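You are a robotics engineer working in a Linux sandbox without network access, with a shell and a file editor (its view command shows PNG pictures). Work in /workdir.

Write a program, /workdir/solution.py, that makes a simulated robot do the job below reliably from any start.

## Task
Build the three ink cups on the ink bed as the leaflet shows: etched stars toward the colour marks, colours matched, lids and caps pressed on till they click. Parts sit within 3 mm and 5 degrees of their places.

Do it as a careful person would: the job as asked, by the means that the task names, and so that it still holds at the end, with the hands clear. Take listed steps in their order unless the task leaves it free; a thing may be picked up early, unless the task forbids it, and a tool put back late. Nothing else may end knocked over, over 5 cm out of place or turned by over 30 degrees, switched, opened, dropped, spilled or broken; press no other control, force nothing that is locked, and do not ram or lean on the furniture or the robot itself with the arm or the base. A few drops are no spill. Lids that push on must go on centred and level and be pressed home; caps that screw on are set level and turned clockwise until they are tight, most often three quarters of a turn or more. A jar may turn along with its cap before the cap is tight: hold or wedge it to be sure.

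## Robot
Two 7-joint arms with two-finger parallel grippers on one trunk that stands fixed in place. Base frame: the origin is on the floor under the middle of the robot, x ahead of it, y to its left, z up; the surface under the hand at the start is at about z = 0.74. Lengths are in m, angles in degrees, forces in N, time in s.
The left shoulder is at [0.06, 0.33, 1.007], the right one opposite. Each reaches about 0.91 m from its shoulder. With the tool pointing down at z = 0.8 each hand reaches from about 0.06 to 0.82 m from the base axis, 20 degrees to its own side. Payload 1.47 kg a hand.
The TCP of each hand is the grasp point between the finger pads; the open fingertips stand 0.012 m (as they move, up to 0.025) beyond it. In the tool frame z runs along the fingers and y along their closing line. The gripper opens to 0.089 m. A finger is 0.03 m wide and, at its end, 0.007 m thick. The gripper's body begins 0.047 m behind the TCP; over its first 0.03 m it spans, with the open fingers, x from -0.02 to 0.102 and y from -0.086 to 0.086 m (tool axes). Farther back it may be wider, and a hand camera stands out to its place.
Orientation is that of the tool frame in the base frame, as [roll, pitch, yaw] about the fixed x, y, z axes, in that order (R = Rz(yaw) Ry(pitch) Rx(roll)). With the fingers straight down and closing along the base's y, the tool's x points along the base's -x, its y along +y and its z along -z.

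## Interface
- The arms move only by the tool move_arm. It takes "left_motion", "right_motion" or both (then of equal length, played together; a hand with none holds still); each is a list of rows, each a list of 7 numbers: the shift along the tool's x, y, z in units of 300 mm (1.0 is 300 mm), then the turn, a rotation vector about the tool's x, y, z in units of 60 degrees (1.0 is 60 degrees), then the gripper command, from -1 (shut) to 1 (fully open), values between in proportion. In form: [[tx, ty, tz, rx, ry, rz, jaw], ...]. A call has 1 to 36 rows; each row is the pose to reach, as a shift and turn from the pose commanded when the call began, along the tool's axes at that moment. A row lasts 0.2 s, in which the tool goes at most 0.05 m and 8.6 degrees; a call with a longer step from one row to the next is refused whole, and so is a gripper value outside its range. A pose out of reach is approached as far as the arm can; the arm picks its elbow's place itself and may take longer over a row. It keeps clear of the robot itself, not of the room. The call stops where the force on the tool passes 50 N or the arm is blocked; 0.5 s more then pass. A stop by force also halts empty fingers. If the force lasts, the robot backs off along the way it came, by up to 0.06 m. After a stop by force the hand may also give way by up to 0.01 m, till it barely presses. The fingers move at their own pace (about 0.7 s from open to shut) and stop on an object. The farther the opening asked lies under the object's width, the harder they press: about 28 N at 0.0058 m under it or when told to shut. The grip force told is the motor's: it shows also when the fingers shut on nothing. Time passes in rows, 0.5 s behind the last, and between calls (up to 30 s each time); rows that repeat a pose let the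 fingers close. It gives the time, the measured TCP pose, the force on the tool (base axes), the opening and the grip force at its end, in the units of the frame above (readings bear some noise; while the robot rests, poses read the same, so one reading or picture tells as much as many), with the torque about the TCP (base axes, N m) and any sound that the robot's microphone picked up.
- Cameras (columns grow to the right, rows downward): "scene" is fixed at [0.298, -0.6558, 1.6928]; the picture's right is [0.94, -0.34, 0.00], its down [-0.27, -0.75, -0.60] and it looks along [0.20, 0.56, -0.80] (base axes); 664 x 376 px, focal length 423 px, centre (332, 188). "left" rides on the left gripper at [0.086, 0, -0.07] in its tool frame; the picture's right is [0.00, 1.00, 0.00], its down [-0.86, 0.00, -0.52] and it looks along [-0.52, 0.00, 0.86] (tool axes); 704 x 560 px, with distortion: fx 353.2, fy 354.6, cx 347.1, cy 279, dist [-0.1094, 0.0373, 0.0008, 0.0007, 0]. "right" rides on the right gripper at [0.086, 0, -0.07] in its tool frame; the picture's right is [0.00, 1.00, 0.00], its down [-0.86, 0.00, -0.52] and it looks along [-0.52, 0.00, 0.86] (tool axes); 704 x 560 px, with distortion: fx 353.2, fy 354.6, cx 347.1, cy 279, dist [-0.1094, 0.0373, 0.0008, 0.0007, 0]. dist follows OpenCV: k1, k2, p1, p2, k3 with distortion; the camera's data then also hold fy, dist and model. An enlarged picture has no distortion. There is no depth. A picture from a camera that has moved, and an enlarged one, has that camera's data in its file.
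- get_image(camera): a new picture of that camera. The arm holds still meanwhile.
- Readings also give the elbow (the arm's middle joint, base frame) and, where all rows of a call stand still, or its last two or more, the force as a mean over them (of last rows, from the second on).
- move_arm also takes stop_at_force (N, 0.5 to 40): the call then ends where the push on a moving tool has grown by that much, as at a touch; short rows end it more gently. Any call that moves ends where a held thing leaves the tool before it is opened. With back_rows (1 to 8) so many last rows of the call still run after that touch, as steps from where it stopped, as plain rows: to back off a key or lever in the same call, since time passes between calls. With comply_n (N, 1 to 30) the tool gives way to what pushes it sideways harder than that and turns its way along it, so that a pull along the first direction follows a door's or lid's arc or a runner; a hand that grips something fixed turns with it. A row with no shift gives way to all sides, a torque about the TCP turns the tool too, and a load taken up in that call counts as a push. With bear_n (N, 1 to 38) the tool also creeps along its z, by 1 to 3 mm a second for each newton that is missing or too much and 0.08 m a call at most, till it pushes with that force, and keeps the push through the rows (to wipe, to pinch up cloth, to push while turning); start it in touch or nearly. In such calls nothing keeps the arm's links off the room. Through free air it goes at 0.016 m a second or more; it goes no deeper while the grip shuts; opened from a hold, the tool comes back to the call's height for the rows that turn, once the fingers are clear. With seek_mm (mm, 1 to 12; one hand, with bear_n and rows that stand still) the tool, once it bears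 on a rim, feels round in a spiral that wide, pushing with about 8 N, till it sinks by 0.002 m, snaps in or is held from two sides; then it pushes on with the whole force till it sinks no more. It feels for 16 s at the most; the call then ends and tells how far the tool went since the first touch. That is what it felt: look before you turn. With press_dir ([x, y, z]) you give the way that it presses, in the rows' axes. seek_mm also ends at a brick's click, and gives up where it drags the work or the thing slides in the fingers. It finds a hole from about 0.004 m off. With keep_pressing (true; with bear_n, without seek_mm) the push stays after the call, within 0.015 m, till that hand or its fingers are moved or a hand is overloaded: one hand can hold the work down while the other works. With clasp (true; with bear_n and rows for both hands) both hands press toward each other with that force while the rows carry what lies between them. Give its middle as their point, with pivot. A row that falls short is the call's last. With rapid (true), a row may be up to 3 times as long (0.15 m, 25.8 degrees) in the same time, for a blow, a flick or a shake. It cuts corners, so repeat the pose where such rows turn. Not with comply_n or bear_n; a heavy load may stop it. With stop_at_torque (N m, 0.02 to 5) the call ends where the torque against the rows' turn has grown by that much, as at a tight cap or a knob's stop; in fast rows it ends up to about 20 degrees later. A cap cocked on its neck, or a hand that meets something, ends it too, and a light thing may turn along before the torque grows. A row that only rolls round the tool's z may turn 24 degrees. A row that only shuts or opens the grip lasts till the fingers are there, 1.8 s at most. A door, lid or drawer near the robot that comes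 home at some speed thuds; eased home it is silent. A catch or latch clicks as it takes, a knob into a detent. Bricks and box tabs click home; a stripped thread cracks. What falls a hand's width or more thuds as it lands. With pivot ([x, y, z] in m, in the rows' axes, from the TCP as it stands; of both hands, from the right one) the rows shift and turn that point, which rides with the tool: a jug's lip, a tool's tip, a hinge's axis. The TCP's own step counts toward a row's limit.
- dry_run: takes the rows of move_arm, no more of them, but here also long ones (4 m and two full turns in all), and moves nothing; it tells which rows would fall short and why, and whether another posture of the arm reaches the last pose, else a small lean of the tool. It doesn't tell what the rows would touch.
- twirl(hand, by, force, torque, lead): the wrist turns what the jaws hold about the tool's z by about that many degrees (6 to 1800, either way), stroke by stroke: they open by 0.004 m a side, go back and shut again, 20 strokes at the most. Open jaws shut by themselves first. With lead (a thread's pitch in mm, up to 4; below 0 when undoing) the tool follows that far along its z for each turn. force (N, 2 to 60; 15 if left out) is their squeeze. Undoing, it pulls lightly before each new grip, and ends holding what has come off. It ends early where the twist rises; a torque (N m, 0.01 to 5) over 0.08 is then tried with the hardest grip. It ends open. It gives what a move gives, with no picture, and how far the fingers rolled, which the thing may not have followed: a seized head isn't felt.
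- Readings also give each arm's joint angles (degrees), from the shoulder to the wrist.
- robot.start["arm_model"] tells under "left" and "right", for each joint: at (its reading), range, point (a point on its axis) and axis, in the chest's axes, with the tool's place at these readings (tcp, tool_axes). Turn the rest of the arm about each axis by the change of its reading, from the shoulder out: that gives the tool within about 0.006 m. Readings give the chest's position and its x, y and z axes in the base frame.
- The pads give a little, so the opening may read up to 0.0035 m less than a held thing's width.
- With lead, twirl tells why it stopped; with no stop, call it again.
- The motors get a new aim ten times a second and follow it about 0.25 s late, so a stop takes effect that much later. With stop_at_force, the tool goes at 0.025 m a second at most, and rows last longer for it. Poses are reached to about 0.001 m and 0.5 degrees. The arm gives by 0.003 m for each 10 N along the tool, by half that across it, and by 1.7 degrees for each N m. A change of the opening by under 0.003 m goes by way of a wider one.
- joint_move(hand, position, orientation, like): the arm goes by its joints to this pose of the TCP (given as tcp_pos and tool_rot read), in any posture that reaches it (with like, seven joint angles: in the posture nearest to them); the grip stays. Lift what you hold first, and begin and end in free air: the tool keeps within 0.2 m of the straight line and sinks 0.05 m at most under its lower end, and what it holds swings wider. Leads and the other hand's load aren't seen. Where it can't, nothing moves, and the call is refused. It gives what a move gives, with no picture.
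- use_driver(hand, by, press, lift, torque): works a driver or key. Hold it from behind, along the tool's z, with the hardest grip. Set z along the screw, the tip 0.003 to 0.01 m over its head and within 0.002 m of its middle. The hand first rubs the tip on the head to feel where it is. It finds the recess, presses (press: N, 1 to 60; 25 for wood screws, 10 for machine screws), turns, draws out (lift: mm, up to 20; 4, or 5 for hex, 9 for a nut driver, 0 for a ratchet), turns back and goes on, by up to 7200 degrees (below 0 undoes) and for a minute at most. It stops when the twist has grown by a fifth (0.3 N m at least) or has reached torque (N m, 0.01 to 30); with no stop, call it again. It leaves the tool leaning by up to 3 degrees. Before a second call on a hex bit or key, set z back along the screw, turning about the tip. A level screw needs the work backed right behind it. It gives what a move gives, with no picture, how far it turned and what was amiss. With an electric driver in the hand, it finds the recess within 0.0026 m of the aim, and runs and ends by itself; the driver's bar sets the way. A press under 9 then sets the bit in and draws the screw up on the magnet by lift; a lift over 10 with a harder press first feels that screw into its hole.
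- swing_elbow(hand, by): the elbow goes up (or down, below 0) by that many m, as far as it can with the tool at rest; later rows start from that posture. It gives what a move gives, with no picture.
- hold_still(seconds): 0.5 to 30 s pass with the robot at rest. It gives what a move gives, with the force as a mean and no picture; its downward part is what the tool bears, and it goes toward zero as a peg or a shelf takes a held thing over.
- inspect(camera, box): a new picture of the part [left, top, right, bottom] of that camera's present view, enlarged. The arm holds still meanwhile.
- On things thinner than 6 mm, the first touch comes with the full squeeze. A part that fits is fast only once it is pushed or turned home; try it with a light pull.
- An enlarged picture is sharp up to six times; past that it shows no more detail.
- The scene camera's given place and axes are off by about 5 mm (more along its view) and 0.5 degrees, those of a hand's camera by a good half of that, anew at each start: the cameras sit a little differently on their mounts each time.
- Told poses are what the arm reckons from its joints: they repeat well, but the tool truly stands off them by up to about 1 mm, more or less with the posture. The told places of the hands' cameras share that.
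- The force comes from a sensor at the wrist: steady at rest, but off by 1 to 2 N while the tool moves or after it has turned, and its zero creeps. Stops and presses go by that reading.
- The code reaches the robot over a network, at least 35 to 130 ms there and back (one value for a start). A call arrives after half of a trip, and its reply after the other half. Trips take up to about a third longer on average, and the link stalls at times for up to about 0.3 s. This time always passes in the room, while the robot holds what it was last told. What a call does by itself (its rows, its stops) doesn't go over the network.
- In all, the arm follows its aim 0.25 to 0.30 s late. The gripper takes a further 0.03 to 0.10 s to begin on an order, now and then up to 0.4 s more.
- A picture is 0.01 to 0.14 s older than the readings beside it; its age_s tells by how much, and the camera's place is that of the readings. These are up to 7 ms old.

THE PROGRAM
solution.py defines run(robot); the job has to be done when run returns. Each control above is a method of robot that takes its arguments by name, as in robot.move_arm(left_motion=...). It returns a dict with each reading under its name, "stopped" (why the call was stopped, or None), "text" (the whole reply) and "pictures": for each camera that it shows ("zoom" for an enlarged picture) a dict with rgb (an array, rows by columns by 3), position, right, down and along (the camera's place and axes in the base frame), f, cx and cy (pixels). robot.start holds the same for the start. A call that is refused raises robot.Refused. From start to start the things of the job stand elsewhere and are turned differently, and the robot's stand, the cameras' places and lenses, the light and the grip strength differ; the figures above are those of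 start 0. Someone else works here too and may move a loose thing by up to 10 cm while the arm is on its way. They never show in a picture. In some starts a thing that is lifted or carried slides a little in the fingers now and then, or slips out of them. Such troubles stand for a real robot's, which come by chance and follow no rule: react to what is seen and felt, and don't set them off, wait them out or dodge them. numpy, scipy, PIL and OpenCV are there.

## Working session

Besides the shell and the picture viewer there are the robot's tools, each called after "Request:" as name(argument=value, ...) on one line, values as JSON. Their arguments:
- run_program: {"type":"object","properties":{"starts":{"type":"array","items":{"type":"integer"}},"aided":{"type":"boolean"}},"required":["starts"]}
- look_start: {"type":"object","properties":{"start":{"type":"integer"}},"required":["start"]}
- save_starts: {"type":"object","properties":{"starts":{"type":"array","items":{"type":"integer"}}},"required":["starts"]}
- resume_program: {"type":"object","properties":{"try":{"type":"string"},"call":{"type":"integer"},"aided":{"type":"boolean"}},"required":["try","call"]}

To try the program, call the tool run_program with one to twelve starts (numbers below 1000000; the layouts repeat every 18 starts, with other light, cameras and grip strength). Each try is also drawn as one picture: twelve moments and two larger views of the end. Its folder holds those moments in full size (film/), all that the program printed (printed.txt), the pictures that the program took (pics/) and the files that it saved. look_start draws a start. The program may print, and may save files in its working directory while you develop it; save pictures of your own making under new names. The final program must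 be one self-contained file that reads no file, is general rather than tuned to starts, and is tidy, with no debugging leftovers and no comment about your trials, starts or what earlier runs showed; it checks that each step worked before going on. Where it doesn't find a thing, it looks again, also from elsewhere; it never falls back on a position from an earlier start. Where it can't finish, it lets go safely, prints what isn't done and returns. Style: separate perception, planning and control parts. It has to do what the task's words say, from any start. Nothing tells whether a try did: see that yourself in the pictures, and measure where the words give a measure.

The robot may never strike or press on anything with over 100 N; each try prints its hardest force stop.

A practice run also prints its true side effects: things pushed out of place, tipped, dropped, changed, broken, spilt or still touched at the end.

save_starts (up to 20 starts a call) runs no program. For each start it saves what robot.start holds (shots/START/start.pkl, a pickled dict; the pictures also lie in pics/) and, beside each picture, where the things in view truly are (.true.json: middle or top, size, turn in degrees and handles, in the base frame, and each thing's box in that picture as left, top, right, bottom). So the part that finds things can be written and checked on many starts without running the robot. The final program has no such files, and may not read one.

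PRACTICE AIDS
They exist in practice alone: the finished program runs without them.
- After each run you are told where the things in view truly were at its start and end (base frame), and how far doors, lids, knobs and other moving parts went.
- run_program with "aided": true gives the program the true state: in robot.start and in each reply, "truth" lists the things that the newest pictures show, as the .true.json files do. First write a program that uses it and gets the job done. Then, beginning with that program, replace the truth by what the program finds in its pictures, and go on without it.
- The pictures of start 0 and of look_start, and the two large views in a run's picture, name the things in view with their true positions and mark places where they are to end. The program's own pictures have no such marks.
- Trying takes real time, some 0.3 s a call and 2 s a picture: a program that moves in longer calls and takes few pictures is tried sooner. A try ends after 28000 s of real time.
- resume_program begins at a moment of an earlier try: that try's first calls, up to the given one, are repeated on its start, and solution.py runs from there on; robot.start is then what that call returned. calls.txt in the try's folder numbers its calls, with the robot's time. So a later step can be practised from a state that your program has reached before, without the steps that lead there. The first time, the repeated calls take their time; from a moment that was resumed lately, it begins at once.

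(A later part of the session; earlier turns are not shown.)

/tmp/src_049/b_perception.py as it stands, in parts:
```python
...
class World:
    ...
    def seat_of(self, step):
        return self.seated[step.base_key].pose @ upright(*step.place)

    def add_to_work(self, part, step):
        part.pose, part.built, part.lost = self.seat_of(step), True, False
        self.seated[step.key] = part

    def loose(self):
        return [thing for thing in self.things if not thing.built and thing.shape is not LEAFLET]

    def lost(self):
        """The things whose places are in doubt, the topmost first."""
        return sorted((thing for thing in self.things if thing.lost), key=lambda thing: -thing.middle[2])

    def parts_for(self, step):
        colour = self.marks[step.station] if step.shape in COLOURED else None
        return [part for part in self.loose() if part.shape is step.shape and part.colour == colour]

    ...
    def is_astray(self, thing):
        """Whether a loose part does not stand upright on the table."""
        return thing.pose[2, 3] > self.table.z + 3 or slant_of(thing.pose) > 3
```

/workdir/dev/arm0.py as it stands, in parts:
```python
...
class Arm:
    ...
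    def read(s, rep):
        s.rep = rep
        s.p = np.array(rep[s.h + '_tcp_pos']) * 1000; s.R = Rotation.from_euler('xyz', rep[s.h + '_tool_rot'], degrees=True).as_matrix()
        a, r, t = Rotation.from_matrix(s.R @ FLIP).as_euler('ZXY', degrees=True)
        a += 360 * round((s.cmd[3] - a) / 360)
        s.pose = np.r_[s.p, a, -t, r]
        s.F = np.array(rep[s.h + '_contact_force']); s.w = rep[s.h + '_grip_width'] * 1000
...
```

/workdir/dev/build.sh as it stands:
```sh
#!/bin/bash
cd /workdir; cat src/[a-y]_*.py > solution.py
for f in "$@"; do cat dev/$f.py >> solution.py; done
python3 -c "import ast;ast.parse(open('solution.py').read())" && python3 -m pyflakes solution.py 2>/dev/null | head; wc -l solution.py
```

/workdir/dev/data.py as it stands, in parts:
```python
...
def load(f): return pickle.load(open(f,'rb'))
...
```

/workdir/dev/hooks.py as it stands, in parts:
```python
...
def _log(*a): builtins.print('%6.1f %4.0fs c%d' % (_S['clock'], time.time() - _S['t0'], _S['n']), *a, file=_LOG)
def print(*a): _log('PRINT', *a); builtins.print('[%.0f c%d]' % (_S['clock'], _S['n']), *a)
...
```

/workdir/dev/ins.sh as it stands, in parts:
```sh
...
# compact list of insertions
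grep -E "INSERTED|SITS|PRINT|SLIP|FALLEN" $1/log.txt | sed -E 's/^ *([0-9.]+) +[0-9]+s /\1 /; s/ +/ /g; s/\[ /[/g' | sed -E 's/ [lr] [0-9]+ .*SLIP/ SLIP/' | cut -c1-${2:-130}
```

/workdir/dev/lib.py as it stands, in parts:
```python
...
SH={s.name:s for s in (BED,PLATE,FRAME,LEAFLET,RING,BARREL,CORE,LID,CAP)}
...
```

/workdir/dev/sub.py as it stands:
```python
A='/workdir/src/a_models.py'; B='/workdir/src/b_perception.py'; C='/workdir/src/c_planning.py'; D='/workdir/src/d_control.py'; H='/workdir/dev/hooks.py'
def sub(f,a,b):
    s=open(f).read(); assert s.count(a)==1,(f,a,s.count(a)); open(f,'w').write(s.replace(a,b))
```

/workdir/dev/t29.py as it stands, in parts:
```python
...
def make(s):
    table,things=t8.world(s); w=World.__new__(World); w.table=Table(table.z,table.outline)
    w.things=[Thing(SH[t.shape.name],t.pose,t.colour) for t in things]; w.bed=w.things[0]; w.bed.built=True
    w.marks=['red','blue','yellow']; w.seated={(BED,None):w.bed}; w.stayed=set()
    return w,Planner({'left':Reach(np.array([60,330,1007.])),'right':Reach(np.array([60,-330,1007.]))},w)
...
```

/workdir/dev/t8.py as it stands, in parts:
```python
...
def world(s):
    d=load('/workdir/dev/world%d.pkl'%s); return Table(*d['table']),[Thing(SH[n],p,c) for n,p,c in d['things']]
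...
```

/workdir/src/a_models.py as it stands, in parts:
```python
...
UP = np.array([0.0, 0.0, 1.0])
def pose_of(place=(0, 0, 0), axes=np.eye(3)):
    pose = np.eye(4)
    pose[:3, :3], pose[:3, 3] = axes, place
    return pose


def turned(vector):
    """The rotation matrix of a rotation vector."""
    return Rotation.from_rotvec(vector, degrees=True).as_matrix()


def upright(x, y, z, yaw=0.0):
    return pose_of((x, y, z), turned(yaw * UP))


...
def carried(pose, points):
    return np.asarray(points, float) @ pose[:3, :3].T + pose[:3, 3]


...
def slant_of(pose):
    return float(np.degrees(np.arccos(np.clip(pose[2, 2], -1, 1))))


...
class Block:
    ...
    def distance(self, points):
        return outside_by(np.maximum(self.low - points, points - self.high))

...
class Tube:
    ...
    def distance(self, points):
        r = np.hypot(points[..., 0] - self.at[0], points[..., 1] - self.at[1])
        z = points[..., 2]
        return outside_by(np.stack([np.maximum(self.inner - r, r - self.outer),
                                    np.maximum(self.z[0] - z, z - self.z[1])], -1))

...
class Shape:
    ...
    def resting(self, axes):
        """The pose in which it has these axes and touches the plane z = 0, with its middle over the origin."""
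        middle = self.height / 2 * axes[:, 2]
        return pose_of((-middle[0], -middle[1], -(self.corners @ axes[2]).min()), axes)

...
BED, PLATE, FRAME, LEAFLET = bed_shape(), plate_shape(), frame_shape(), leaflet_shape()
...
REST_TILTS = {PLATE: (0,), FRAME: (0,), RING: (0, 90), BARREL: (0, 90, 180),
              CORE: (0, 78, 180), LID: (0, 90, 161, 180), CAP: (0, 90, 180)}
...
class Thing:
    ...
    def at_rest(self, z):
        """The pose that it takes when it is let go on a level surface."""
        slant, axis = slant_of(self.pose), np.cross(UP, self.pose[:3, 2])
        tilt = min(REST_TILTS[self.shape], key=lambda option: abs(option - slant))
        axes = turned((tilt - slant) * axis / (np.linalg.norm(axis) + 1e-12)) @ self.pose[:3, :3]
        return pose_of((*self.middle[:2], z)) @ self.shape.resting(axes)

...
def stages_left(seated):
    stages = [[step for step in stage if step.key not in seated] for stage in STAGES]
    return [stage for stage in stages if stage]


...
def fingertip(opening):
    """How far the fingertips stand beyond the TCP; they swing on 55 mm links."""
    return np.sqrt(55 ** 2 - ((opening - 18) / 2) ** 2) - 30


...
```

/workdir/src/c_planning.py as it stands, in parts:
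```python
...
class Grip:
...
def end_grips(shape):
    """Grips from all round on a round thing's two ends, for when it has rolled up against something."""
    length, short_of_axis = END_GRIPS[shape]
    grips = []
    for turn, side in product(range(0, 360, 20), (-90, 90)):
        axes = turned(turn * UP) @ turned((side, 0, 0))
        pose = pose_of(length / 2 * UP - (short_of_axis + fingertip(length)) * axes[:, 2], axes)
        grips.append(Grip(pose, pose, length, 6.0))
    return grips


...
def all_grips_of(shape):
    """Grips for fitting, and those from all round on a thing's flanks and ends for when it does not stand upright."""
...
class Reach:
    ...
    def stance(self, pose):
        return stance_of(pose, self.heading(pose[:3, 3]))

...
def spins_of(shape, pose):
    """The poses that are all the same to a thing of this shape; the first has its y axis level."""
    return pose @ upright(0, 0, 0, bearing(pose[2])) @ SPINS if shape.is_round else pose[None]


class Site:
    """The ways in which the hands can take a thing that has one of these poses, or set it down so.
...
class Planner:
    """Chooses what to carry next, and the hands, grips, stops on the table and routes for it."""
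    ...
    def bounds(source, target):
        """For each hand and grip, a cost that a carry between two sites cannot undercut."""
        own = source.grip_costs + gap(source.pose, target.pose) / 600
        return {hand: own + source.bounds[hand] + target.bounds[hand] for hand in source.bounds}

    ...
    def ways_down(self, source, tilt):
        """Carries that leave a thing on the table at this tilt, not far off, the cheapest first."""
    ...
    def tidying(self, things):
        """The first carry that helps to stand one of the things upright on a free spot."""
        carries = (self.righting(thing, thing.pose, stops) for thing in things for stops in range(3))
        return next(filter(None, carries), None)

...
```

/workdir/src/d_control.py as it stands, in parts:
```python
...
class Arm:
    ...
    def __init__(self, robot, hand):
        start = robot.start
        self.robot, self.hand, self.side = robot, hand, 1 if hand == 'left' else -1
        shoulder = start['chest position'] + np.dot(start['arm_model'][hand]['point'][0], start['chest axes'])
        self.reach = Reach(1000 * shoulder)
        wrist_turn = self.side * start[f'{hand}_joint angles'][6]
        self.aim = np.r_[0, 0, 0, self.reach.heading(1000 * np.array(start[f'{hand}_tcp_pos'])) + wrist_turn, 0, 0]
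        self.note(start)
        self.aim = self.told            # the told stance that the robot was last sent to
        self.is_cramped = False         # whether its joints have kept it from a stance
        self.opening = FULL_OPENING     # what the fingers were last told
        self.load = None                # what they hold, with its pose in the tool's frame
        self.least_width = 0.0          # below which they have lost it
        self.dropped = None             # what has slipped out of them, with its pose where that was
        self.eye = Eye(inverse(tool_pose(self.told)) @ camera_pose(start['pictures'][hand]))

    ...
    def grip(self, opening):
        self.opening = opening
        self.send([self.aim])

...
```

```bash
cd /workdir/dev; cat > e72.py <<'EOF'
from sub import *
sub(C,'''    for turn, side in product(range(0, 360, 20), (-90, 90)):
        axes = turned(turn * UP) @ turned((side, 0, 0))
        pose = pose_of(length / 2 * UP - (short_of_axis + fingertip(length)) * axes[:, 2], axes)
        grips.append(Grip(pose, pose, length, 6.0))
''','''    for turn, side, across in product(range(0, 360, 20), (-90, 90), (-10, 0, 10)):
        axes = turned(turn * UP) @ turned((side, 0, 0))
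        pose = pose_of(length / 2 * UP - axes @ (across, 0, short_of_axis + fingertip(length)), axes)
        grips.append(Grip(pose, pose, length, 6.0 + abs(across) / 5))
''')
EOF
PYTHONPATH=. python3 e72.py; cat > t64.py <<'EOF'
from t29 import *
def sim3(a):
    s,shape,y,yaw,ends=a; shape=SH[shape]
    g=all_grips_of.__wrapped__.__globals__; g['end_grips']=EG if ends else (lambda shape: [])
    all_grips_of.cache_clear()
    w,pl=make(s)
    while stages_left(w.seated)[0][0].shape is not shape:
        st=stages_left(w.seated)[0][0]; p=w.parts_for(st)[0]; p.pose=w.seat_of(st); w.add_to_work(p,st)
    leaf=[t for t in w.things if t.shape is LEAFLET][0]
    p=[t for t in w.loose() if t.shape is shape][0]
    tilt=REST_TILTS[shape][1]
    for back in np.arange(0,60,1.0):
        p.pose=leaf.pose@upright(-back,y,0,yaw)@shape.resting(turned((0,tilt,0)))
        if leaf.distance(carried(p.pose,shape.surface)).min()>0.5: break
    out=[]; t0=time.time(); m=p.middle
    for k in range(4):
        if not w.is_astray(p): break
        c=pl.tidying([p])
        if c is None: out.append('FAIL'); break
        r=pl.reaches[c.hand]; w.things.remove(p); p=c.goal; w.things.append(p); p.pose=p.at_rest(w.table.z); out.append('%s%d/%d'%(c.hand[0],c.grip.width,r.stance(c.pick)[4]))
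    return a,m,' '.join(out)
EG=end_grips
if __name__=='__main__':
    rng=np.random.default_rng(1)
    cases=[(7,'barrel',y,yaw) for y in (70,) for yaw in (75,90,105,-75,-90,-105)]
    cases+=[(int(rng.integers(18)),sh,int(rng.uniform(-200,200)),int(rng.choice([-90,90])+rng.uniform(-25,25))) for sh in ['barrel']*14+['core']*5+['lid']*4+['cap']*6+['ring']*3]
    R=list(Pool(2).imap(sim3,[(*c,e) for c in cases for e in (0,1)]))
    for a,b in zip(R[::2],R[1::2]): print(a[0][:4],a[1][:2],a[2],' | ',b[2])
EOF
time OMP_NUM_THREADS=1 python3 t64.py
```

```text
(7, 'barrel', 70, 75) [866.  83.] FAIL  |  l43/40 l49/-40
(7, 'barrel', 70, 90) [871.  83.] l49/-19  |  l49/-19
(7, 'barrel', 70, 105) [868.  83.] l49/39  |  l49/39
(7, 'barrel', 70, -75) [866.  83.] l49/19 l49/-30  |  l49/19 l49/-30
(7, 'barrel', 70, -90) [871.  83.] FAIL  |  l43/39 l49/50
(7, 'barrel', 70, -105) [868.  83.] FAIL  |  l43/40 l49/50
(8, 'barrel', 180, 72) [842. 179.] l49/10 l49/-30  |  l43/30 l49/-40
(14, 'barrel', -75, 86) [870. -42.] r49/29 r49/-30  |  r43/50 l49/50
(4, 'barrel', -36, 92) [ 876. -179.] r49/-9  |  r49/-9
(1, 'barrel', 101, -88) [942.  99.] FAIL  |  FAIL
(14, 'barrel', 115, -99) [883. 147.] FAIL  |  l43/40 l49/50
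(2, 'barrel', -146, -94) [ 897. -248.] r49/-10  |  r49/-10
(16, 'barrel', -95, -77) [ 881. -150.] FAIL  |  r43/40 r49/-40
(1, 'barrel', -5, -65) [938.  -7.] FAIL  |  FAIL
(13, 'barrel', 89, 92) [872.  30.] FAIL  |  l43/50 l49/50
(16, 'barrel', -135, -66) [ 880. -190.] r49/9  |  r49/9
(7, 'barrel', -153, 96) [ 870. -140.] r49/0  |  r49/0
(8, 'barrel', 45, 110) [846.  44.] l49/49  |  l49/49
(7, 'barrel', 11, -92) [870.  24.] FAIL  |  l43/49 l49/50
(6, 'barrel', 56, -72) [868.  56.] l49/19 l49/-30  |  l49/19 l49/-30
(3, 'core', -95, 106) [873. -86.] r12/5  |  r12/5
(10, 'core', 4, 102) [895.  97.] l12/-14  |  l12/-14
(0, 'core', 127, -80) [873. 159.] l12/15  |  l12/15
(13, 'core', -123, 105) [ 888. -181.] r12/-4  |  r12/-4
(6, 'core', -167, -72) [ 873. -167.] r12/5  |  r12/5
(12, 'lid', 150, 88) [883. 222.] l56/-9  |  l56/-9
(11, 'lid', -197, -82) [ 867. -211.] r56/-20  |  r56/-20
(4, 'lid', 134, 79) [864.  -9.] FAIL  |  l23/49 l56/-39
(8, 'lid', 55, -74) [847.  54.] l56/9  |  l56/9
(17, 'cap', -139, 89) [ 870. -203.] FAIL  |  r15/60 r18/-20
(6, 'cap', -30, 94) [882. -30.] FAIL  |  FAIL
(16, 'cap', 69, -69) [883.  15.] FAIL  |  FAIL
(17, 'cap', 154, 98) [858.  89.] FAIL  |  l15/50 l18/60
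(4, 'cap', 107, -104) [875. -35.] FAIL  |  FAIL
(15, 'cap', -174, 106) [ 868. -375.] FAIL  |  r15/60 r18/-20
(8, 'ring', -49, -99) [851. -50.] r49/50  |  r49/50
(0, 'ring', -128, 84) [874. -96.] r49/20  |  r49/20
(9, 'ring', -95, -93) [ 890. -214.] r49/-10  |  r49/-10
real	1m4.171s
user	2m2.414s
sys	0m3.151s
```

```bash
cd /workdir/dev; python3 -c "
import json;print(json.load(open('../runs/049_start151/pics/000_left.json'))['position'])"; cat > endtest.py <<'EOF'


# ---- practice: lay parts down and take them by their ends ----
_T = {'done': set(), 'ends': None, 'off': False}
_next = Planner.next_carry
def _next2(pl, stages):
    shape = stages[0][0].shape
    if _T['off'] or pl.world.lost():
        return _next(pl, stages)
    if _T['ends']:
        shape, _T['ends'] = _T['ends'], None
        for p in [p for p in pl.world.loose() if p.shape is shape and 45 < slant_of(p.pose) < 135]:
            source = Site(pl, p, spins_of(shape, p.pose), end_grips(shape), taking=True)
            lean = np.degrees(np.arccos(np.clip(-source.poses[..., 2, 2], -1, 1)))
            source.costs = {h: c + ((lean - 45) / 8) ** 2 for h, c in source.costs.items()}
            source.bounds = {h: c.min(1) for h, c in source.costs.items()}
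            ways = pl.ways_down(source, REST_TILTS[shape][1])
            _log('ENDTEST', str(p), len(ways))
            if ways:
                return ways[0]
    elif shape.is_round and shape not in _T['done']:
        _T['done'].add(shape)
        for p in [p for p in pl.world.loose() if p.shape is shape]:
            source = Site(pl, p, spins_of(shape, p.pose), all_grips_of(shape), taking=True, steep=45)
            grips = [g for g, *b in zip(source.grips, *source.bounds.values()) if min(b) < np.inf]
            source = Site(pl, p, spins_of(shape, p.pose), grips, taking=True, steep=45)
            ways = pl.ways_down(source, REST_TILTS[shape][1])
            if ways:
                _T['ends'] = shape; _log('LAYDOWN', str(p))
                return ways[0]
    return _next(pl, stages)
Planner.next_carry = _next2
_run9 = run
def run(robot):
    _T['off'] = np.abs(np.array(robot.start['pictures']['left']['position']) - POS151).max() < 2e-4
    _run9(robot)
EOF
python3 - <<'EOF'
import json
p=json.load(open('../runs/049_start151/pics/000_left.json'))['position']
s=open('endtest.py').read().replace('POS151',repr(p)); open('endtest.py','w').write(s)
EOF
grep -n "def _log" -A6 hooks.py | head -12; grep -n "^def run" -A14 hooks.py; ./build.sh hooks endtest
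```

```text
[0.3569, 0.2528, 1.1642]
7:def _log(*a): builtins.print('%6.1f %4.0fs c%d' % (_S['clock'], time.time() - _S['t0'], _S['n']), *a, file=_LOG)
8-def print(*a): _log('PRINT', *a); builtins.print('[%.0f c%d]' % (_S['clock'], _S['n']), *a)
9-class _Robot:
10-    def __init__(s, r): s.r = r; s.start = r.start; s.Refused = r.Refused
11-    def __getattr__(s, name):
12-        f = getattr(s.r, name)
13-        def call(**k):
74:def run(robot):
75-    try: _run(_Robot(robot))
76-    except Exception: _log(traceback.format_exc()); raise
77-    _log('END')
2527 solution.py
```

Request:
run_program(starts=[151,20,23,26,29], aided=true)

```text
start 151: the program ran to its end; ended at 854 s after 427 calls; force stops 0; side effects: none; picture: runs/050_start151/film.png
truly, at the start (base frame, m): etched plate middle [0.426, 0.308, 0.745], turned 28.0 degrees; etched plate middle [0.562, 0.294, 0.745], turned 107.0 degrees; etched plate middle [0.685, 0.527, 0.745], turned -15.0 degrees; cup frame middle [0.798, 0.0, 0.75], turned -90.0 degrees; doctor ring middle [0.448, 0.094, 0.746], turned -118.0 degrees; doctor ring middle [0.63, 0.392, 0.746], turned -95.0 degrees; doctor ring middle [0.518, 0.462, 0.746], turned 19.0 degrees; cup barrel middle [0.814, 0.2, 0.761], turned 15.0 degrees; cup barrel middle [0.749, 0.336, 0.761], turned -111.0 degrees; cup barrel middle [0.928, 0.345, 0.761], turned 4.0 degrees; magnet core middle [0.65, -0.473, 0.767], turned -46.0 degrees; magnet core middle [0.701, -0.358, 0.767], turned -48.0 degrees; magnet core middle [0.7, -0.233, 0.767], turned 16.0 degrees; cup lid middle [0.363, -0.383, 0.755], turned -5.0 degrees; cup lid middle [0.439, -0.198, 0.755], turned 158.0 degrees; cup lid middle [0.904, -0.413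, 0.755], turned 79.0 degrees
truly, at the end (base frame, m): etched plate middle [0.65, 0.0, 0.761], turned -90.0 degrees; etched plate middle [0.65, 0.088, 0.761], turned -90.0 degrees; etched plate middle [0.65, -0.088, 0.761], turned -90.0 degrees; cup frame middle [0.673, 0.0, 0.777], turned -90.0 degrees; doctor ring middle [0.67, -0.087, 0.772], turned -141.0 degrees; doctor ring middle [0.67, 0.0, 0.772], turned -101.0 degrees; doctor ring middle [0.671, 0.089, 0.772], turned 5.0 degrees; cup barrel middle [0.67, 0.088, 0.793], turned 5.0 degrees; cup barrel middle [0.67, 0.0, 0.793], turned -138.0 degrees; cup barrel middle [0.671, -0.087, 0.793], turned -36.0 degrees; cup lid middle [0.67, 0.088, 0.824], turned -84.0 degrees; cup lid middle [0.67, 0.0, 0.824], turned 174.0 degrees; cup lid middle [0.671, -0.087, 0.824], turned 105.0 degrees; filler cap middle [0.67, 0.088, 0.841], turned -169.0 degrees; filler cap middle [0.671, -0.087, 0.841], turned 58.0 degrees; filler cap middle [0.67, 0.0, 0.841], turned -23.0 degrees
[152 c74] Trying again: the plate slipped out of the fingers.
[255 c129] Trying again: the fingers did not shut on the ring.
[536 c253] Trying again: the core slipped out of the fingers.
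[854 c427] All three ink cups are built.

start 20: the program ran to its end; ended at 1437 s after 647 calls; force stops 0; side effects: none; picture: runs/050_start20/film.png
truly, at the start (base frame, m): etched plate middle [0.425, 0.365, 0.745], turned -173.0 degrees; etched plate middle [0.643, 0.206, 0.745], turned -154.0 degrees; etched plate middle [0.519, 0.083, 0.745], turned -12.0 degrees; cup frame middle [0.801, -0.131, 0.75], turned -92.0 degrees; doctor ring middle [0.744, 0.157, 0.746], turned 28.0 degrees; doctor ring middle [0.89, 0.328, 0.746], turned 42.0 degrees; doctor ring middle [0.535, 0.377, 0.746], turned 101.0 degrees; cup barrel middle [0.872, 0.209, 0.761], turned 57.0 degrees; cup barrel middle [0.62, 0.431, 0.761], turned 122.0 degrees; cup barrel middle [0.704, 0.321, 0.761], turned -73.0 degrees; magnet core middle [0.563, -0.321, 0.767], turned 41.0 degrees; magnet core middle [0.557, -0.131, 0.767], turned -85.0 degrees; magnet core middle [0.651, -0.336, 0.767], turned 92.0 degrees; cup lid middle [0.656, -0.425, 0.755], turned 20.0 degrees; cup lid middle [0.465, -0.102, 0.755], turned 11.0 degrees; cup lid middle [0.511, -0.56, 0.755], turned -148.0 degrees
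truly, at the end (base frame, m): etched plate middle [0.65, -0.012, 0.761], turned -91.0 degrees; etched plate middle [0.65, -0.1, 0.761], turned -90.0 degrees; etched plate middle [0.65, -0.188, 0.761], turned -90.0 degrees; cup frame middle [0.673, -0.1, 0.777], turned -90.0 degrees; doctor ring middle [0.67, -0.099, 0.772], turned 21.0 degrees; doctor ring middle [0.669, -0.011, 0.772], turned 36.0 degrees; doctor ring middle [0.669, -0.188, 0.772], turned 56.0 degrees; cup barrel middle [0.67, -0.011, 0.793], turned -9.0 degrees; cup barrel middle [0.67, -0.099, 0.793], turned 89.0 degrees; cup barrel middle [0.67, -0.188, 0.793], turned -138.0 degrees; magnet core middle [0.67, -0.011, 0.801], turned -78.0 degrees; cup lid middle [0.67, -0.011, 0.824], turned -162.0 degrees; cup lid middle [0.67, -0.099, 0.824], turned 2.0 degrees; cup lid middle [0.67, -0.188, 0.824], turned -108.0 degrees; filler cap middle [0.67, -0.188, 0.841], turned -142.0 degrees
[266 c128] Trying again: the ring slipped out of the fingers.
[295 c141] Trying again: the fingers did not shut on the ring.
[761 c339] Trying again: the core slipped out of the fingers.
[837 c376] Trying again: the core slipped out of the fingers.
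[867 c389] Trying again: the core slipped out of the fingers.
[1437 c647] All three ink cups are built.

start 23: the program ran to its end; ended at 1479 s after 653 calls; force stops 0; side effects: none; picture: runs/050_start23/film.png
truly, at the start (base frame, m): etched plate middle [0.583, 0.344, 0.745], turned -171.0 degrees; etched plate middle [0.577, 0.164, 0.745], turned 113.0 degrees; etched plate middle [0.367, 0.159, 0.745], turned -168.0 degrees; cup frame middle [0.798, -0.1, 0.75], turned -90.0 degrees; doctor ring middle [0.662, 0.294, 0.746], turned -96.0 degrees; doctor ring middle [0.755, 0.353, 0.746], turned 14.0 degrees; doctor ring middle [0.767, 0.173, 0.746], turned 32.0 degrees; cup barrel middle [0.388, 0.291, 0.761], turned 26.0 degrees; cup barrel middle [0.743, 0.272, 0.761], turned 151.0 degrees; cup barrel middle [0.535, 0.011, 0.761], turned -13.0 degrees; magnet core middle [0.605, -0.459, 0.767], turned 80.0 degrees; magnet core middle [0.704, -0.552, 0.767], turned -89.0 degrees; magnet core middle [0.472, -0.181, 0.767], turned 87.0 degrees; cup lid middle [0.796, -0.349, 0.755], turned -150.0 degrees; cup lid middle [0.525, -0.107, 0.755], turned -16.0 degrees; cup lid middle [0.44, -0.397, 0.755], turned 73.0 degrees
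truly, at the end (base frame, m): etched plate middle [0.65, -0.1, 0.761], turned -90.0 degrees; etched plate middle [0.65, -0.188, 0.761], turned -90.0 degrees; etched plate middle [0.65, -0.012, 0.761], turned -90.0 degrees; cup frame middle [0.673, -0.1, 0.777], turned -90.0 degrees; doctor ring middle [0.67, -0.187, 0.772], turned -142.0 degrees; doctor ring middle [0.67, -0.011, 0.772], turned 11.0 degrees; doctor ring middle [0.669, -0.1, 0.772], turned 32.0 degrees; cup barrel middle [0.67, -0.012, 0.793], turned 114.0 degrees; cup barrel middle [0.669, -0.099, 0.793], turned 21.0 degrees; cup barrel middle [0.67, -0.187, 0.793], turned -30.0 degrees; magnet core middle [0.67, -0.011, 0.801], turned 92.0 degrees; cup lid middle [0.67, -0.012, 0.824], turned -128.0 degrees; cup lid middle [0.669, -0.099, 0.824], turned -13.0 degrees; cup lid middle [0.67, -0.187, 0.824], turned -174.0 degrees; filler cap middle [0.669, -0.099, 0.841], turned 175.0 degrees; filler cap middle [0.67, -0.012, 0.841], turned 94.0 degrees
[1479 c653] All three ink cups are built.

start 26: the program ran to its end; ended at 440 s after 187 calls; force stops 0; side effects: none; picture: runs/050_start26/film.png
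truly, at the start (base frame, m): etched plate middle [0.656, 0.4, 0.745], turned -76.0 degrees; etched plate middle [0.561, 0.24, 0.745], turned 75.0 degrees; etched plate middle [0.491, 0.149, 0.745], turned -95.0 degrees; cup frame middle [0.783, -0.184, 0.75], turned -83.0 degrees; doctor ring middle [0.38, 0.111, 0.746], turned 173.0 degrees; doctor ring middle [0.489, 0.03, 0.746], turned 164.0 degrees; doctor ring middle [0.45, 0.426, 0.746], turned 112.0 degrees; cup barrel middle [0.443, 0.338, 0.761], turned -38.0 degrees; cup barrel middle [0.793, 0.326, 0.761], turned 24.0 degrees; cup barrel middle [0.79, 0.22, 0.761], turned 172.0 degrees; magnet core middle [0.366, -0.388, 0.767], turned -14.0 degrees; magnet core middle [0.551, -0.056, 0.767], turned -51.0 degrees; magnet core middle [0.539, -0.482, 0.767], turned 47.0 degrees; cup lid middle [0.659, -0.445, 0.755], turned 136.0 degrees; cup lid middle [0.562, -0.363, 0.755], turned 112.0 degrees; cup lid middle [0.399, -0.251, 0.755], turned 112.0 degrees
truly, at the end (base frame, m): etched plate middle [0.65, -0.1, 0.761], turned -90.0 degrees; etched plate middle [0.65, -0.012, 0.761], turned -90.0 degrees; etched plate middle [0.65, -0.188, 0.761], turned -90.0 degrees; cup frame middle [0.673, -0.1, 0.777], turned -90.0 degrees; doctor ring middle [0.38, 0.111, 0.746], turned 173.0 degrees; doctor ring middle [0.477, 0.056, 0.765], turned 147.0 degrees; doctor ring middle [0.45, 0.426, 0.746], turned 112.0 degrees; cup barrel middle [0.443, 0.338, 0.761], turned -38.0 degrees; cup barrel middle [0.793, 0.326, 0.761], turned 24.0 degrees; cup barrel middle [0.79, 0.22, 0.761], turned 172.0 degrees; magnet core middle [0.366, -0.388, 0.767], turned -14.0 degrees; magnet core middle [0.551, -0.056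, 0.767], turned -51.0 degrees; magnet core middle [0.539, -0.482, 0.767], turned 47.0 degrees; cup lid middle [0.659, -0.445, 0.755], turned 136.0 degrees; cup lid middle [0.562, -0.363, 0.755], turned 112.0 degrees; cup lid middle [0.399, -0.251, 0.755], turned 112.0 degrees
[422 c186] Stopped: the ring was not found again.
[440 c187] Not done: the ring of the left cup, the ring of the middle cup, the ring of the right cup, the barrel of the left cup, the barrel of the middle cup, the barrel of the right cup, the core of the left cup, the core of the middle cup, the core of the right cup, the lid of the left cup, the lid of the middle cup, the lid of the right cup, the cap of the left cup, the cap of the middle cup, the cap of the right cup.

start 29: the program ran to its end; ended at 1345 s after 612 calls; force stops 0; side effects: none; picture: runs/050_start29/film.png
truly, at the start (base frame, m): etched plate middle [0.767, 0.485, 0.745], turned 49.0 degrees; etched plate middle [0.889, 0.271, 0.745], turned -81.0 degrees; etched plate middle [0.464, 0.163, 0.745], turned 65.0 degrees; cup frame middle [0.787, -0.078, 0.75], turned -80.0 degrees; doctor ring middle [0.754, 0.17, 0.746], turned 2.0 degrees; doctor ring middle [0.434, 0.33, 0.746], turned -43.0 degrees; doctor ring middle [0.625, 0.451, 0.746], turned 50.0 degrees; cup barrel middle [0.572, 0.284, 0.761], turned -44.0 degrees; cup barrel middle [0.664, 0.307, 0.761], turned 159.0 degrees; cup barrel middle [0.456, 0.497, 0.761], turned -92.0 degrees; magnet core middle [0.751, -0.498, 0.767], turned 112.0 degrees; magnet core middle [0.752, -0.286, 0.767], turned 172.0 degrees; magnet core middle [0.582, -0.471, 0.767], turned 134.0 degrees; cup lid middle [0.423, -0.208, 0.755], turned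 70.0 degrees; cup lid middle [0.561, -0.188, 0.755], turned 99.0 degrees; cup lid middle [0.798, -0.36, 0.755], turned -82.0 degrees
truly, at the end (base frame, m): etched plate middle [0.65, 0.0, 0.761], turned -90.0 degrees; etched plate middle [0.65, 0.089, 0.761], turned -90.0 degrees; etched plate middle [0.65, -0.088, 0.761], turned -90.0 degrees; cup frame middle [0.673, 0.001, 0.777], turned -90.0 degrees; doctor ring middle [0.669, -0.087, 0.772], turned 4.0 degrees; doctor ring middle [0.669, 0.001, 0.772], turned 19.0 degrees; doctor ring middle [0.67, 0.088, 0.772], turned 38.0 degrees; cup barrel middle [0.669, 0.089, 0.793], turned 128.0 degrees; cup barrel middle [0.67, 0.001, 0.793], turned 132.0 degrees; cup barrel middle [0.67, -0.088, 0.793], turned -154.0 degrees; cup lid middle [0.669, 0.089, 0.824], turned 112.0 degrees; cup lid middle [0.67, 0.001, 0.824], turned 108.0 degrees; cup lid middle [0.67, -0.088, 0.824], turned -55.0 degrees
[412 c190] Trying again: the fingers did not shut on the ring.
[1345 c612] All three ink cups are built.
```

```bash
cd /workdir; for s in 20 23 26 29; do echo == $s; grep -E "LAYDOWN|ENDTEST| take |PRINT|held .* False|found|FIND" runs/050_start$s/log.txt | sed -E 's/^ *([0-9.]+) +[0-9]+s /\1 /; s/ +/ /g' | awk '/LAYDOWN/{n=7} n>0{print; n--}' | sed -E 's/put \[[^]]*\]//' | cut -c1-150; done
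```

```text
== 20
247.6 c120 LAYDOWN ring
247.6 c120 take ring [889.8 326.8 738.9] left cost 6.6 pick [881.9 327.4 766.7 -3.8 50. -0. ]  REST slant 0 -> 90 w50
265.6 c128 PRINT Trying again: the ring slipped out of the fingers.
277.7 c135 FIND ring from [831.7 290.2 768.8] at [855.7 301.9 745.4] slant 0 score 0.83 4s [([744, 157, 746], 0), ([856, 302, 746], 0), ([535, 377, 74
277.7 c135 take ring [533.8 375.9 738.9] left cost 6.3 pick [533.8 375.9 764. 6.6 0. -0. ]  REST slant 0 -> 0 w50
294.6 c141 PRINT Trying again: the fingers did not shut on the ring.
306.5 c148 FIND ring from [533.9 376. 745.3] at [551.8 442.9 745.4] slant 0 score 0.83 4s [([744, 157, 746], 0), ([856, 302, 746], 0), ([552, 444, 746
444.6 c207 LAYDOWN red barrel
444.6 c207 take red barrel [871.8 208.6 738.9] left cost 4.4 pick [864.4 209.2 769.9 -4.6 50. 0. ]  REST slant 0 -> 90 w50
478.5 c224 FIND red barrel from [560.4 219.2 763.8] at [557.8 216.5 763.8] slant 90 score 0.60 5s [([558, 217, 765], 90), ([620, 431, 761], 0), ([704,
478.5 c224 ENDTEST red barrel 10
478.5 c224 take red barrel [541.9 231. 763.8] left cost 6.6 pick [545.9 203.4 784.9 47.7 40. -0. ]  REST slant 90 -> 90 w43
515.8 c240 FIND red barrel from [520.8 219.9 763.8] at [529.1 216.4 763.8] slant 90 score 0.62 6s [([530, 217, 765], 90), ([620, 431, 761], 0), ([704,
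515.8 c240 take red barrel [534. 237.4 763.8] left cost 4.2 pick [ 526.9 207.2 771.2 -103.2 -40. 0. ]  REST slant 90 -> 0 w50
679.2 c311 LAYDOWN core
679.2 c311 take core [ 562.7 -321.4 738.9] right cost 3.7 pick [ 562.7 -321.4 803.3 2.4 0. -0. ]  REST slant 0 -> 70 w12
717.4 c330 FIND core from [ 520.3 -420.9 757.3] at [ 519.8 -420.8 757.3] slant 78 score 0.53 20s [([521, -420, 758], 78), ([557, -131, 767], 0), ([651
717.4 c330 ENDTEST core 10
717.4 c330 take core [ 542.5 -407.4 751.6] right cost 8.9 pick [ 525. -421.6 776.3 -59.3 -40. -12. ]  REST slant 78 -> 78 w54
761.1 c339 PRINT Trying again: the core slipped out of the fingers.
772.9 c346 FIND core from [ 519.9 -422.8 771.8] at [ 529.1 -420.6 757.3] slant 78 score 0.57 5s [([530, -419, 758], 78), ([557, -131, 767], 0), ([651,
988.8 c438 LAYDOWN red lid
988.8 c438 take red lid [ 655.9 -425.5 738.9] right cost 5.0 pick [ 656.2 -425.5 766.5 -12.8 -15. 0. ]  REST slant 0 -> 82 w57
1030.6 c457 FIND red lid from [ 640.3 -420.9 767.3] at [ 638.6 -425.8 767.3] slant 90 score 0.61 13s [([639, -425, 769], 90), ([465, -102, 755], 0), (
1030.6 c457 ENDTEST red lid 10
1030.6 c457 take red lid [ 650.6 -416.7 767.3] right cost 6.5 pick [ 627. -404.7 795.6 -52.8 40. 0. ]  REST slant 90 -> 90 w23
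1072.2 c473 FIND red lid from [ 639.9 -420.3 767.3] at [ 635.9 -420.6 767.3] slant 90 score 0.57 13s [([636, -420, 769], 90), ([465, -102, 755], 0), (
1072.2 c473 take red lid [ 638.3 -405.8 767.3] right cost 5.0 pick [ 634.7 -428.2 773.8 -99.3 -40. 0. ]  REST slant 90 -> 16 w57
1233.4 c536 LAYDOWN cap
1233.4 c536 take cap [ 912.1 -365.1 738.9] right cost 8.7 pick [ 898.5 -364.9 766.7 -0.8 60. -0. ]  REST slant 0 -> 82 w18
1265.3 c553 FIND cap from [ 640.2 -380. 747.9] at [ 638.8 -381.2 747.9] slant 90 score 0.62 3s []
1265.3 c553 ENDTEST cap 10
1265.3 c553 take cap [ 633. -386. 747.9] right cost 8.5 pick [ 634.7 -376.2 771.2 -50.8 40. -0. ]  REST slant 90 -> 90 w15
1280.2 c560 held cap False 0.00 [ 0. 0. -0. -0. -0. 0.]
1280.2 c560 held cap False 0.00 [ 0. 0. -0. -0. -0. 0.]
== 23
234.1 c115 LAYDOWN ring
234.1 c115 take ring [755.1 352.7 739.7] left cost 5.5 pick [755. 352. 767.9 -97.9 -15. 0. ]  REST slant 0 -> 82 w50
273.3 c134 FIND ring from [640. 420.1 764.6] LOST 8s [([662, 294, 746], 0), ([636, 422, 765], 90), ([767, 173, 746], 0)]
299.1 c142 FIND ring from [640. 420.1 764.6] LOST 10s [([662, 294, 746], 0), ([636, 422, 765], 90), ([767, 173, 746], 0)]
344.9 c168 FIND ring from [640. 420.1 764.6] at [636.3 422.4 764.6] slant 90 score 0.49 66s [([662, 294, 746], 0), ([636, 422, 765], 90), ([767, 173, 
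389.5 c176 FIND ring from [636.3 422.4 764.6] at [636.7 422.4 764.6] slant 90 score 0.52 9s [([662, 294, 746], 0), ([636, 422, 765], 90), ([767, 173, 
389.5 c176 ENDTEST ring 10
600.1 c267 LAYDOWN blue barrel
600.1 c267 take blue barrel [742.7 272. 739.7] left cost 4.2 pick [735.3 272.4 770.6 -2.8 50. 0. ]  REST slant 0 -> 90 w50
634.4 c284 FIND blue barrel from [560.1 220. 764.6] at [558.8 218.6 764.6] slant 90 score 0.64 6s [([388, 291, 761], 0), ([558, 218, 765], 90), ([535,
634.4 c284 ENDTEST blue barrel 10
634.4 c284 take blue barrel [542.9 233.1 764.6] left cost 6.6 pick [570.7 231.7 785.7 47.7 -40. -0. ]  REST slant 90 -> 90 w43
673.1 c300 FIND blue barrel from [521.1 220.3 764.6] at [507.6 223. 764.6] slant 90 score 0.68 5s [([388, 291, 761], 0), ([508, 223, 765], 90), ([535,
673.1 c300 take blue barrel [512.6 243.9 764.6] left cost 4.2 pick [505.2 212.7 770.8 76.7 50. 0. ]  REST slant 90 -> 0 w50
807.1 c360 LAYDOWN core
807.1 c360 take core [ 704.6 -552.7 739.7] right cost 3.7 pick [ 704.6 -552.7 804.1 -15.5 -0. 0. ]  REST slant 0 -> 70 w12
847.5 c379 FIND core from [ 600.4 -580.7 758. ] at [ 602.1 -580.2 758. ] slant 78 score 0.50 13s [([605, -459, 767], 0), ([603, -580, 758], 78), ([472
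847.5 c379 ENDTEST core 10
847.5 c379 take core [ 624.7 -566.4 752.4] right cost 8.8 pick [ 603.9 -575.4 777. -58.5 40. -12. ]  REST slant 78 -> 78 w54
892.0 c396 FIND core from [ 600.5 -579.9 758. ] at [ 598.9 -578.7 758. ] slant 78 score 0.53 13s [([605, -459, 767], 0), ([599, -578, 758], 78), ([472
892.0 c396 take core [ 610.4 -554.9 752.4] right cost 4.0 pick [ 581.8 -614.1 767.7 64.2 63. -0. ]  REST slant 78 -> 0 w12
1015.8 c448 LAYDOWN yellow lid
1015.8 c448 take yellow lid [ 439.8 -396.7 739.7] right cost 5.1 pick [ 437.6 -396.1 768.4 -12.8 -30. -0. ]  REST slant 0 -> 90 w57
1056.8 c467 FIND yellow lid from [ 520.7 -420. 768.1] at [ 553. -471.1 768.1] slant 90 score 0.57 13s [([796, -349, 755], 0), ([525, -107, 755], 0), (
1056.8 c467 ENDTEST yellow lid 10
1056.8 c467 take yellow lid [ 565.8 -463.2 768.1] right cost 6.5 pick [ 568.4 -489.5 796.4 -58.4 -40. 0. ]  REST slant 90 -> 90 w23
1096.9 c483 FIND yellow lid from [ 560.2 -459.6 768.1] at [ 559.3 -458.4 768.1] slant 90 score 0.52 32s [([796, -349, 755], 0), ([525, -107, 755], 0),
1096.9 c483 take yellow lid [ 563. -443.9 768.1] right cost 5.0 pick [ 557.4 -465.9 774.5 -104.3 -40. 0. ]  REST slant 90 -> 16 w57
1280.6 c547 LAYDOWN cap
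1280.6 c547 take cap [ 482.6 -262.9 739.7] right cost 8.4 pick [ 474. -252.4 767.4 -50.6 60. 0. ]  REST slant 0 -> 82 w18
1314.6 c564 FIND cap from [ 480.1 -260.5 748.7] at [ 478.7 -259.9 748.7] slant 90 score 0.56 3s []
1314.6 c564 ENDTEST cap 10
1314.6 c564 take cap [ 472.7 -264.4 748.7] right cost 8.6 pick [ 482.6 -265. 771.9 -53.1 -40. -0. ]  REST slant 90 -> 90 w15
1346.3 c581 FIND cap from [ 479.9 -259.6 748.7] at [ 479.4 -256.7 748.7] slant 90 score 0.65 2s []
1346.3 c581 take cap [ 480.6 -264.1 748.7] right cost 7.7 pick [ 477.2 -243.1 767.2 -80.7 60. -0. ]  REST slant 90 -> 12 w18
== 26
235.8 c117 LAYDOWN ring
235.8 c117 take ring [488.6 29. 739.6] right cost 5.0 pick [489.2 29.4 767.8 42.4 -15. 0. ]  REST slant 0 -> 82 w50
277.6 c138 FIND ring from [480. 59.2 764.5] LOST 14s [([380, 111, 746], 0), ([477, 56, 765], 90), ([450, 426, 746], 0)]
308.6 c146 FIND ring from [480. 59.2 764.5] LOST 14s [([380, 111, 746], 0), ([477, 56, 765], 90)]
361.1 c174 FIND ring from [480. 59.2 764.5] at [477.1 55.4 764.5] slant 90 score 0.59 30s [([380, 111, 746], 0), ([477, 56, 765], 90), ([450, 426, 746
396.3 c180 FIND ring from [477.1 55.4 764.5] LOST 14s [([380, 111, 746], 0), ([477, 56, 765], 90), ([450, 426, 746], 0)]
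422.3 c186 FIND ring from [480. 59.2 764.5] LOST 13s [([380, 111, 746], 0), ([477, 56, 765], 90), ([450, 426, 746], 0)]
== 29
253.7 c117 LAYDOWN ring
253.7 c117 take ring [433.8 329.5 739.7] left cost 5.2 pick [434.5 329.5 767.9 -4.7 -15. -0. ]  REST slant 0 -> 82 w50
292.6 c136 FIND ring from [440.2 319.9 764.6] at [441.7 315.5 764.6] slant 90 score 0.62 5s [([754, 170, 746], 0), ([442, 316, 765], 90), ([625, 451, 
292.6 c136 ENDTEST ring 10
292.6 c136 take ring [441.9 322. 764.6] left cost 10.1 pick [459.2 315.1 794.8 -1.4 -30. -0. ]  REST slant 90 -> 90 w13
323.4 c152 FIND ring from [440.5 320.3 764.6] at [437.1 320.9 764.6] slant 90 score 0.63 3s [([754, 170, 746], 0), ([437, 321, 765], 90), ([625, 451, 
323.4 c152 take ring [437.3 327.4 764.6] left cost 5.9 pick [436.7 307.1 776.6 88.4 40. 0. ]  REST slant 90 -> 18 w50
486.7 c225 LAYDOWN red barrel
486.7 c225 take red barrel [571.7 283.1 739.7] left cost 4.0 pick [564.3 283.5 770.6 -3.4 50. -0. ]  REST slant 0 -> 90 w50
519.7 c242 FIND red barrel from [520. 279.7 764.6] at [522.9 283.4 764.6] slant 90 score 0.62 6s [([523, 284, 765], 90), ([664, 307, 761], 0), ([456, 
519.7 c242 ENDTEST red barrel 10
519.7 c242 take red barrel [505.8 296.4 764.6] left cost 6.6 pick [533.6 297.5 785.7 52.7 -40. 0. ]  REST slant 90 -> 90 w43
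557.8 c258 FIND red barrel from [520.5 280.4 764.6] at [521.8 279. 764.6] slant 90 score 0.66 6s [([522, 280, 765], 90), ([664, 307, 761], 0), ([456, 
557.8 c258 take red barrel [524.1 300.4 764.6] left cost 4.2 pick [520.7 268.4 770.8 84. 50. 0. ]  REST slant 90 -> 0 w50
685.2 c316 LAYDOWN core
685.2 c316 take core [ 751.1 -498.6 739.7] right cost 4.2 pick [ 750.3 -499.6 807.1 -125.5 -15. -0. ]  REST slant 0 -> 78 w12
728.6 c335 FIND core from [ 720.8 -520.4 758. ] at [ 720.5 -520.2 758. ] slant 78 score 0.51 17s [([721, -519, 758], 78), ([752, -286, 767], 0), ([582
728.6 c335 ENDTEST core 10
728.6 c335 take core [ 741.6 -504.4 752.4] right cost 8.8 pick [ 721.8 -515.2 777. -53.4 40. -12. ]  REST slant 78 -> 78 w54
775.6 c352 FIND core from [ 720.7 -520.3 758. ] at [ 728.3 -524.8 758. ] slant 78 score 0.54 18s [([728, -523, 758], 78), ([752, -286, 767], 0), ([582
775.6 c352 take core [ 733.1 -498.9 752.4] right cost 6.8 pick [ 720.2 -558.8 775.5 -98.4 -17.8 9.8]  REST slant 78 -> 0 w12
913.9 c408 LAYDOWN red lid
913.9 c408 take red lid [ 423.2 -208.1 739.7] right cost 5.1 pick [ 423. -212.1 768.2 86.1 50. 0. ]  REST slant 0 -> 90 w57
948.3 c425 FIND red lid from [ 440.1 -199.8 768.1] at [ 436.3 -194.7 768.1] slant 90 score 0.65 11s [([436, -194, 769], 90), ([561, -188, 755], 0), ([
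948.3 c425 ENDTEST red lid 10
948.3 c425 take red lid [ 424.1 -203.4 768.1] right cost 6.7 pick [ 449.9 -219.7 791.8 -54.4 -50. -0. ]  REST slant 90 -> 90 w23
973.5 c432 held red lid False 0.37 [-0.4 -0.1 1.9 0. 0.2 -0. ]
973.5 c432 held red lid False 0.37 [-0.7 -0.1 2.1 0. 0.3 -0. ]
1142.9 c503 LAYDOWN cap
1142.9 c503 take cap [ 561.8 -334.1 739.7] right cost 8.3 pick [ 548.2 -334.3 767.5 1. 60. 0. ]  REST slant 0 -> 82 w18
1174.3 c520 FIND cap from [ 600. -320.1 748.7] at [ 599.9 -322. 748.7] slant 90 score 0.58 3s [([540, -388, 747], 0)]
1174.3 c520 ENDTEST cap 10
1174.3 c520 take cap [ 594.1 -326.7 748.7] right cost 8.6 pick [ 604. -327. 771.9 -50.8 -40. -0. ]  REST slant 90 -> 90 w15
1189.9 c527 held cap False 0.28 [-0.4 -0. 0.1 -0. -0. -0. ]
1189.9 c527 held cap False 0.25 [-1. -0. 0. 0. -0. -0.]
```

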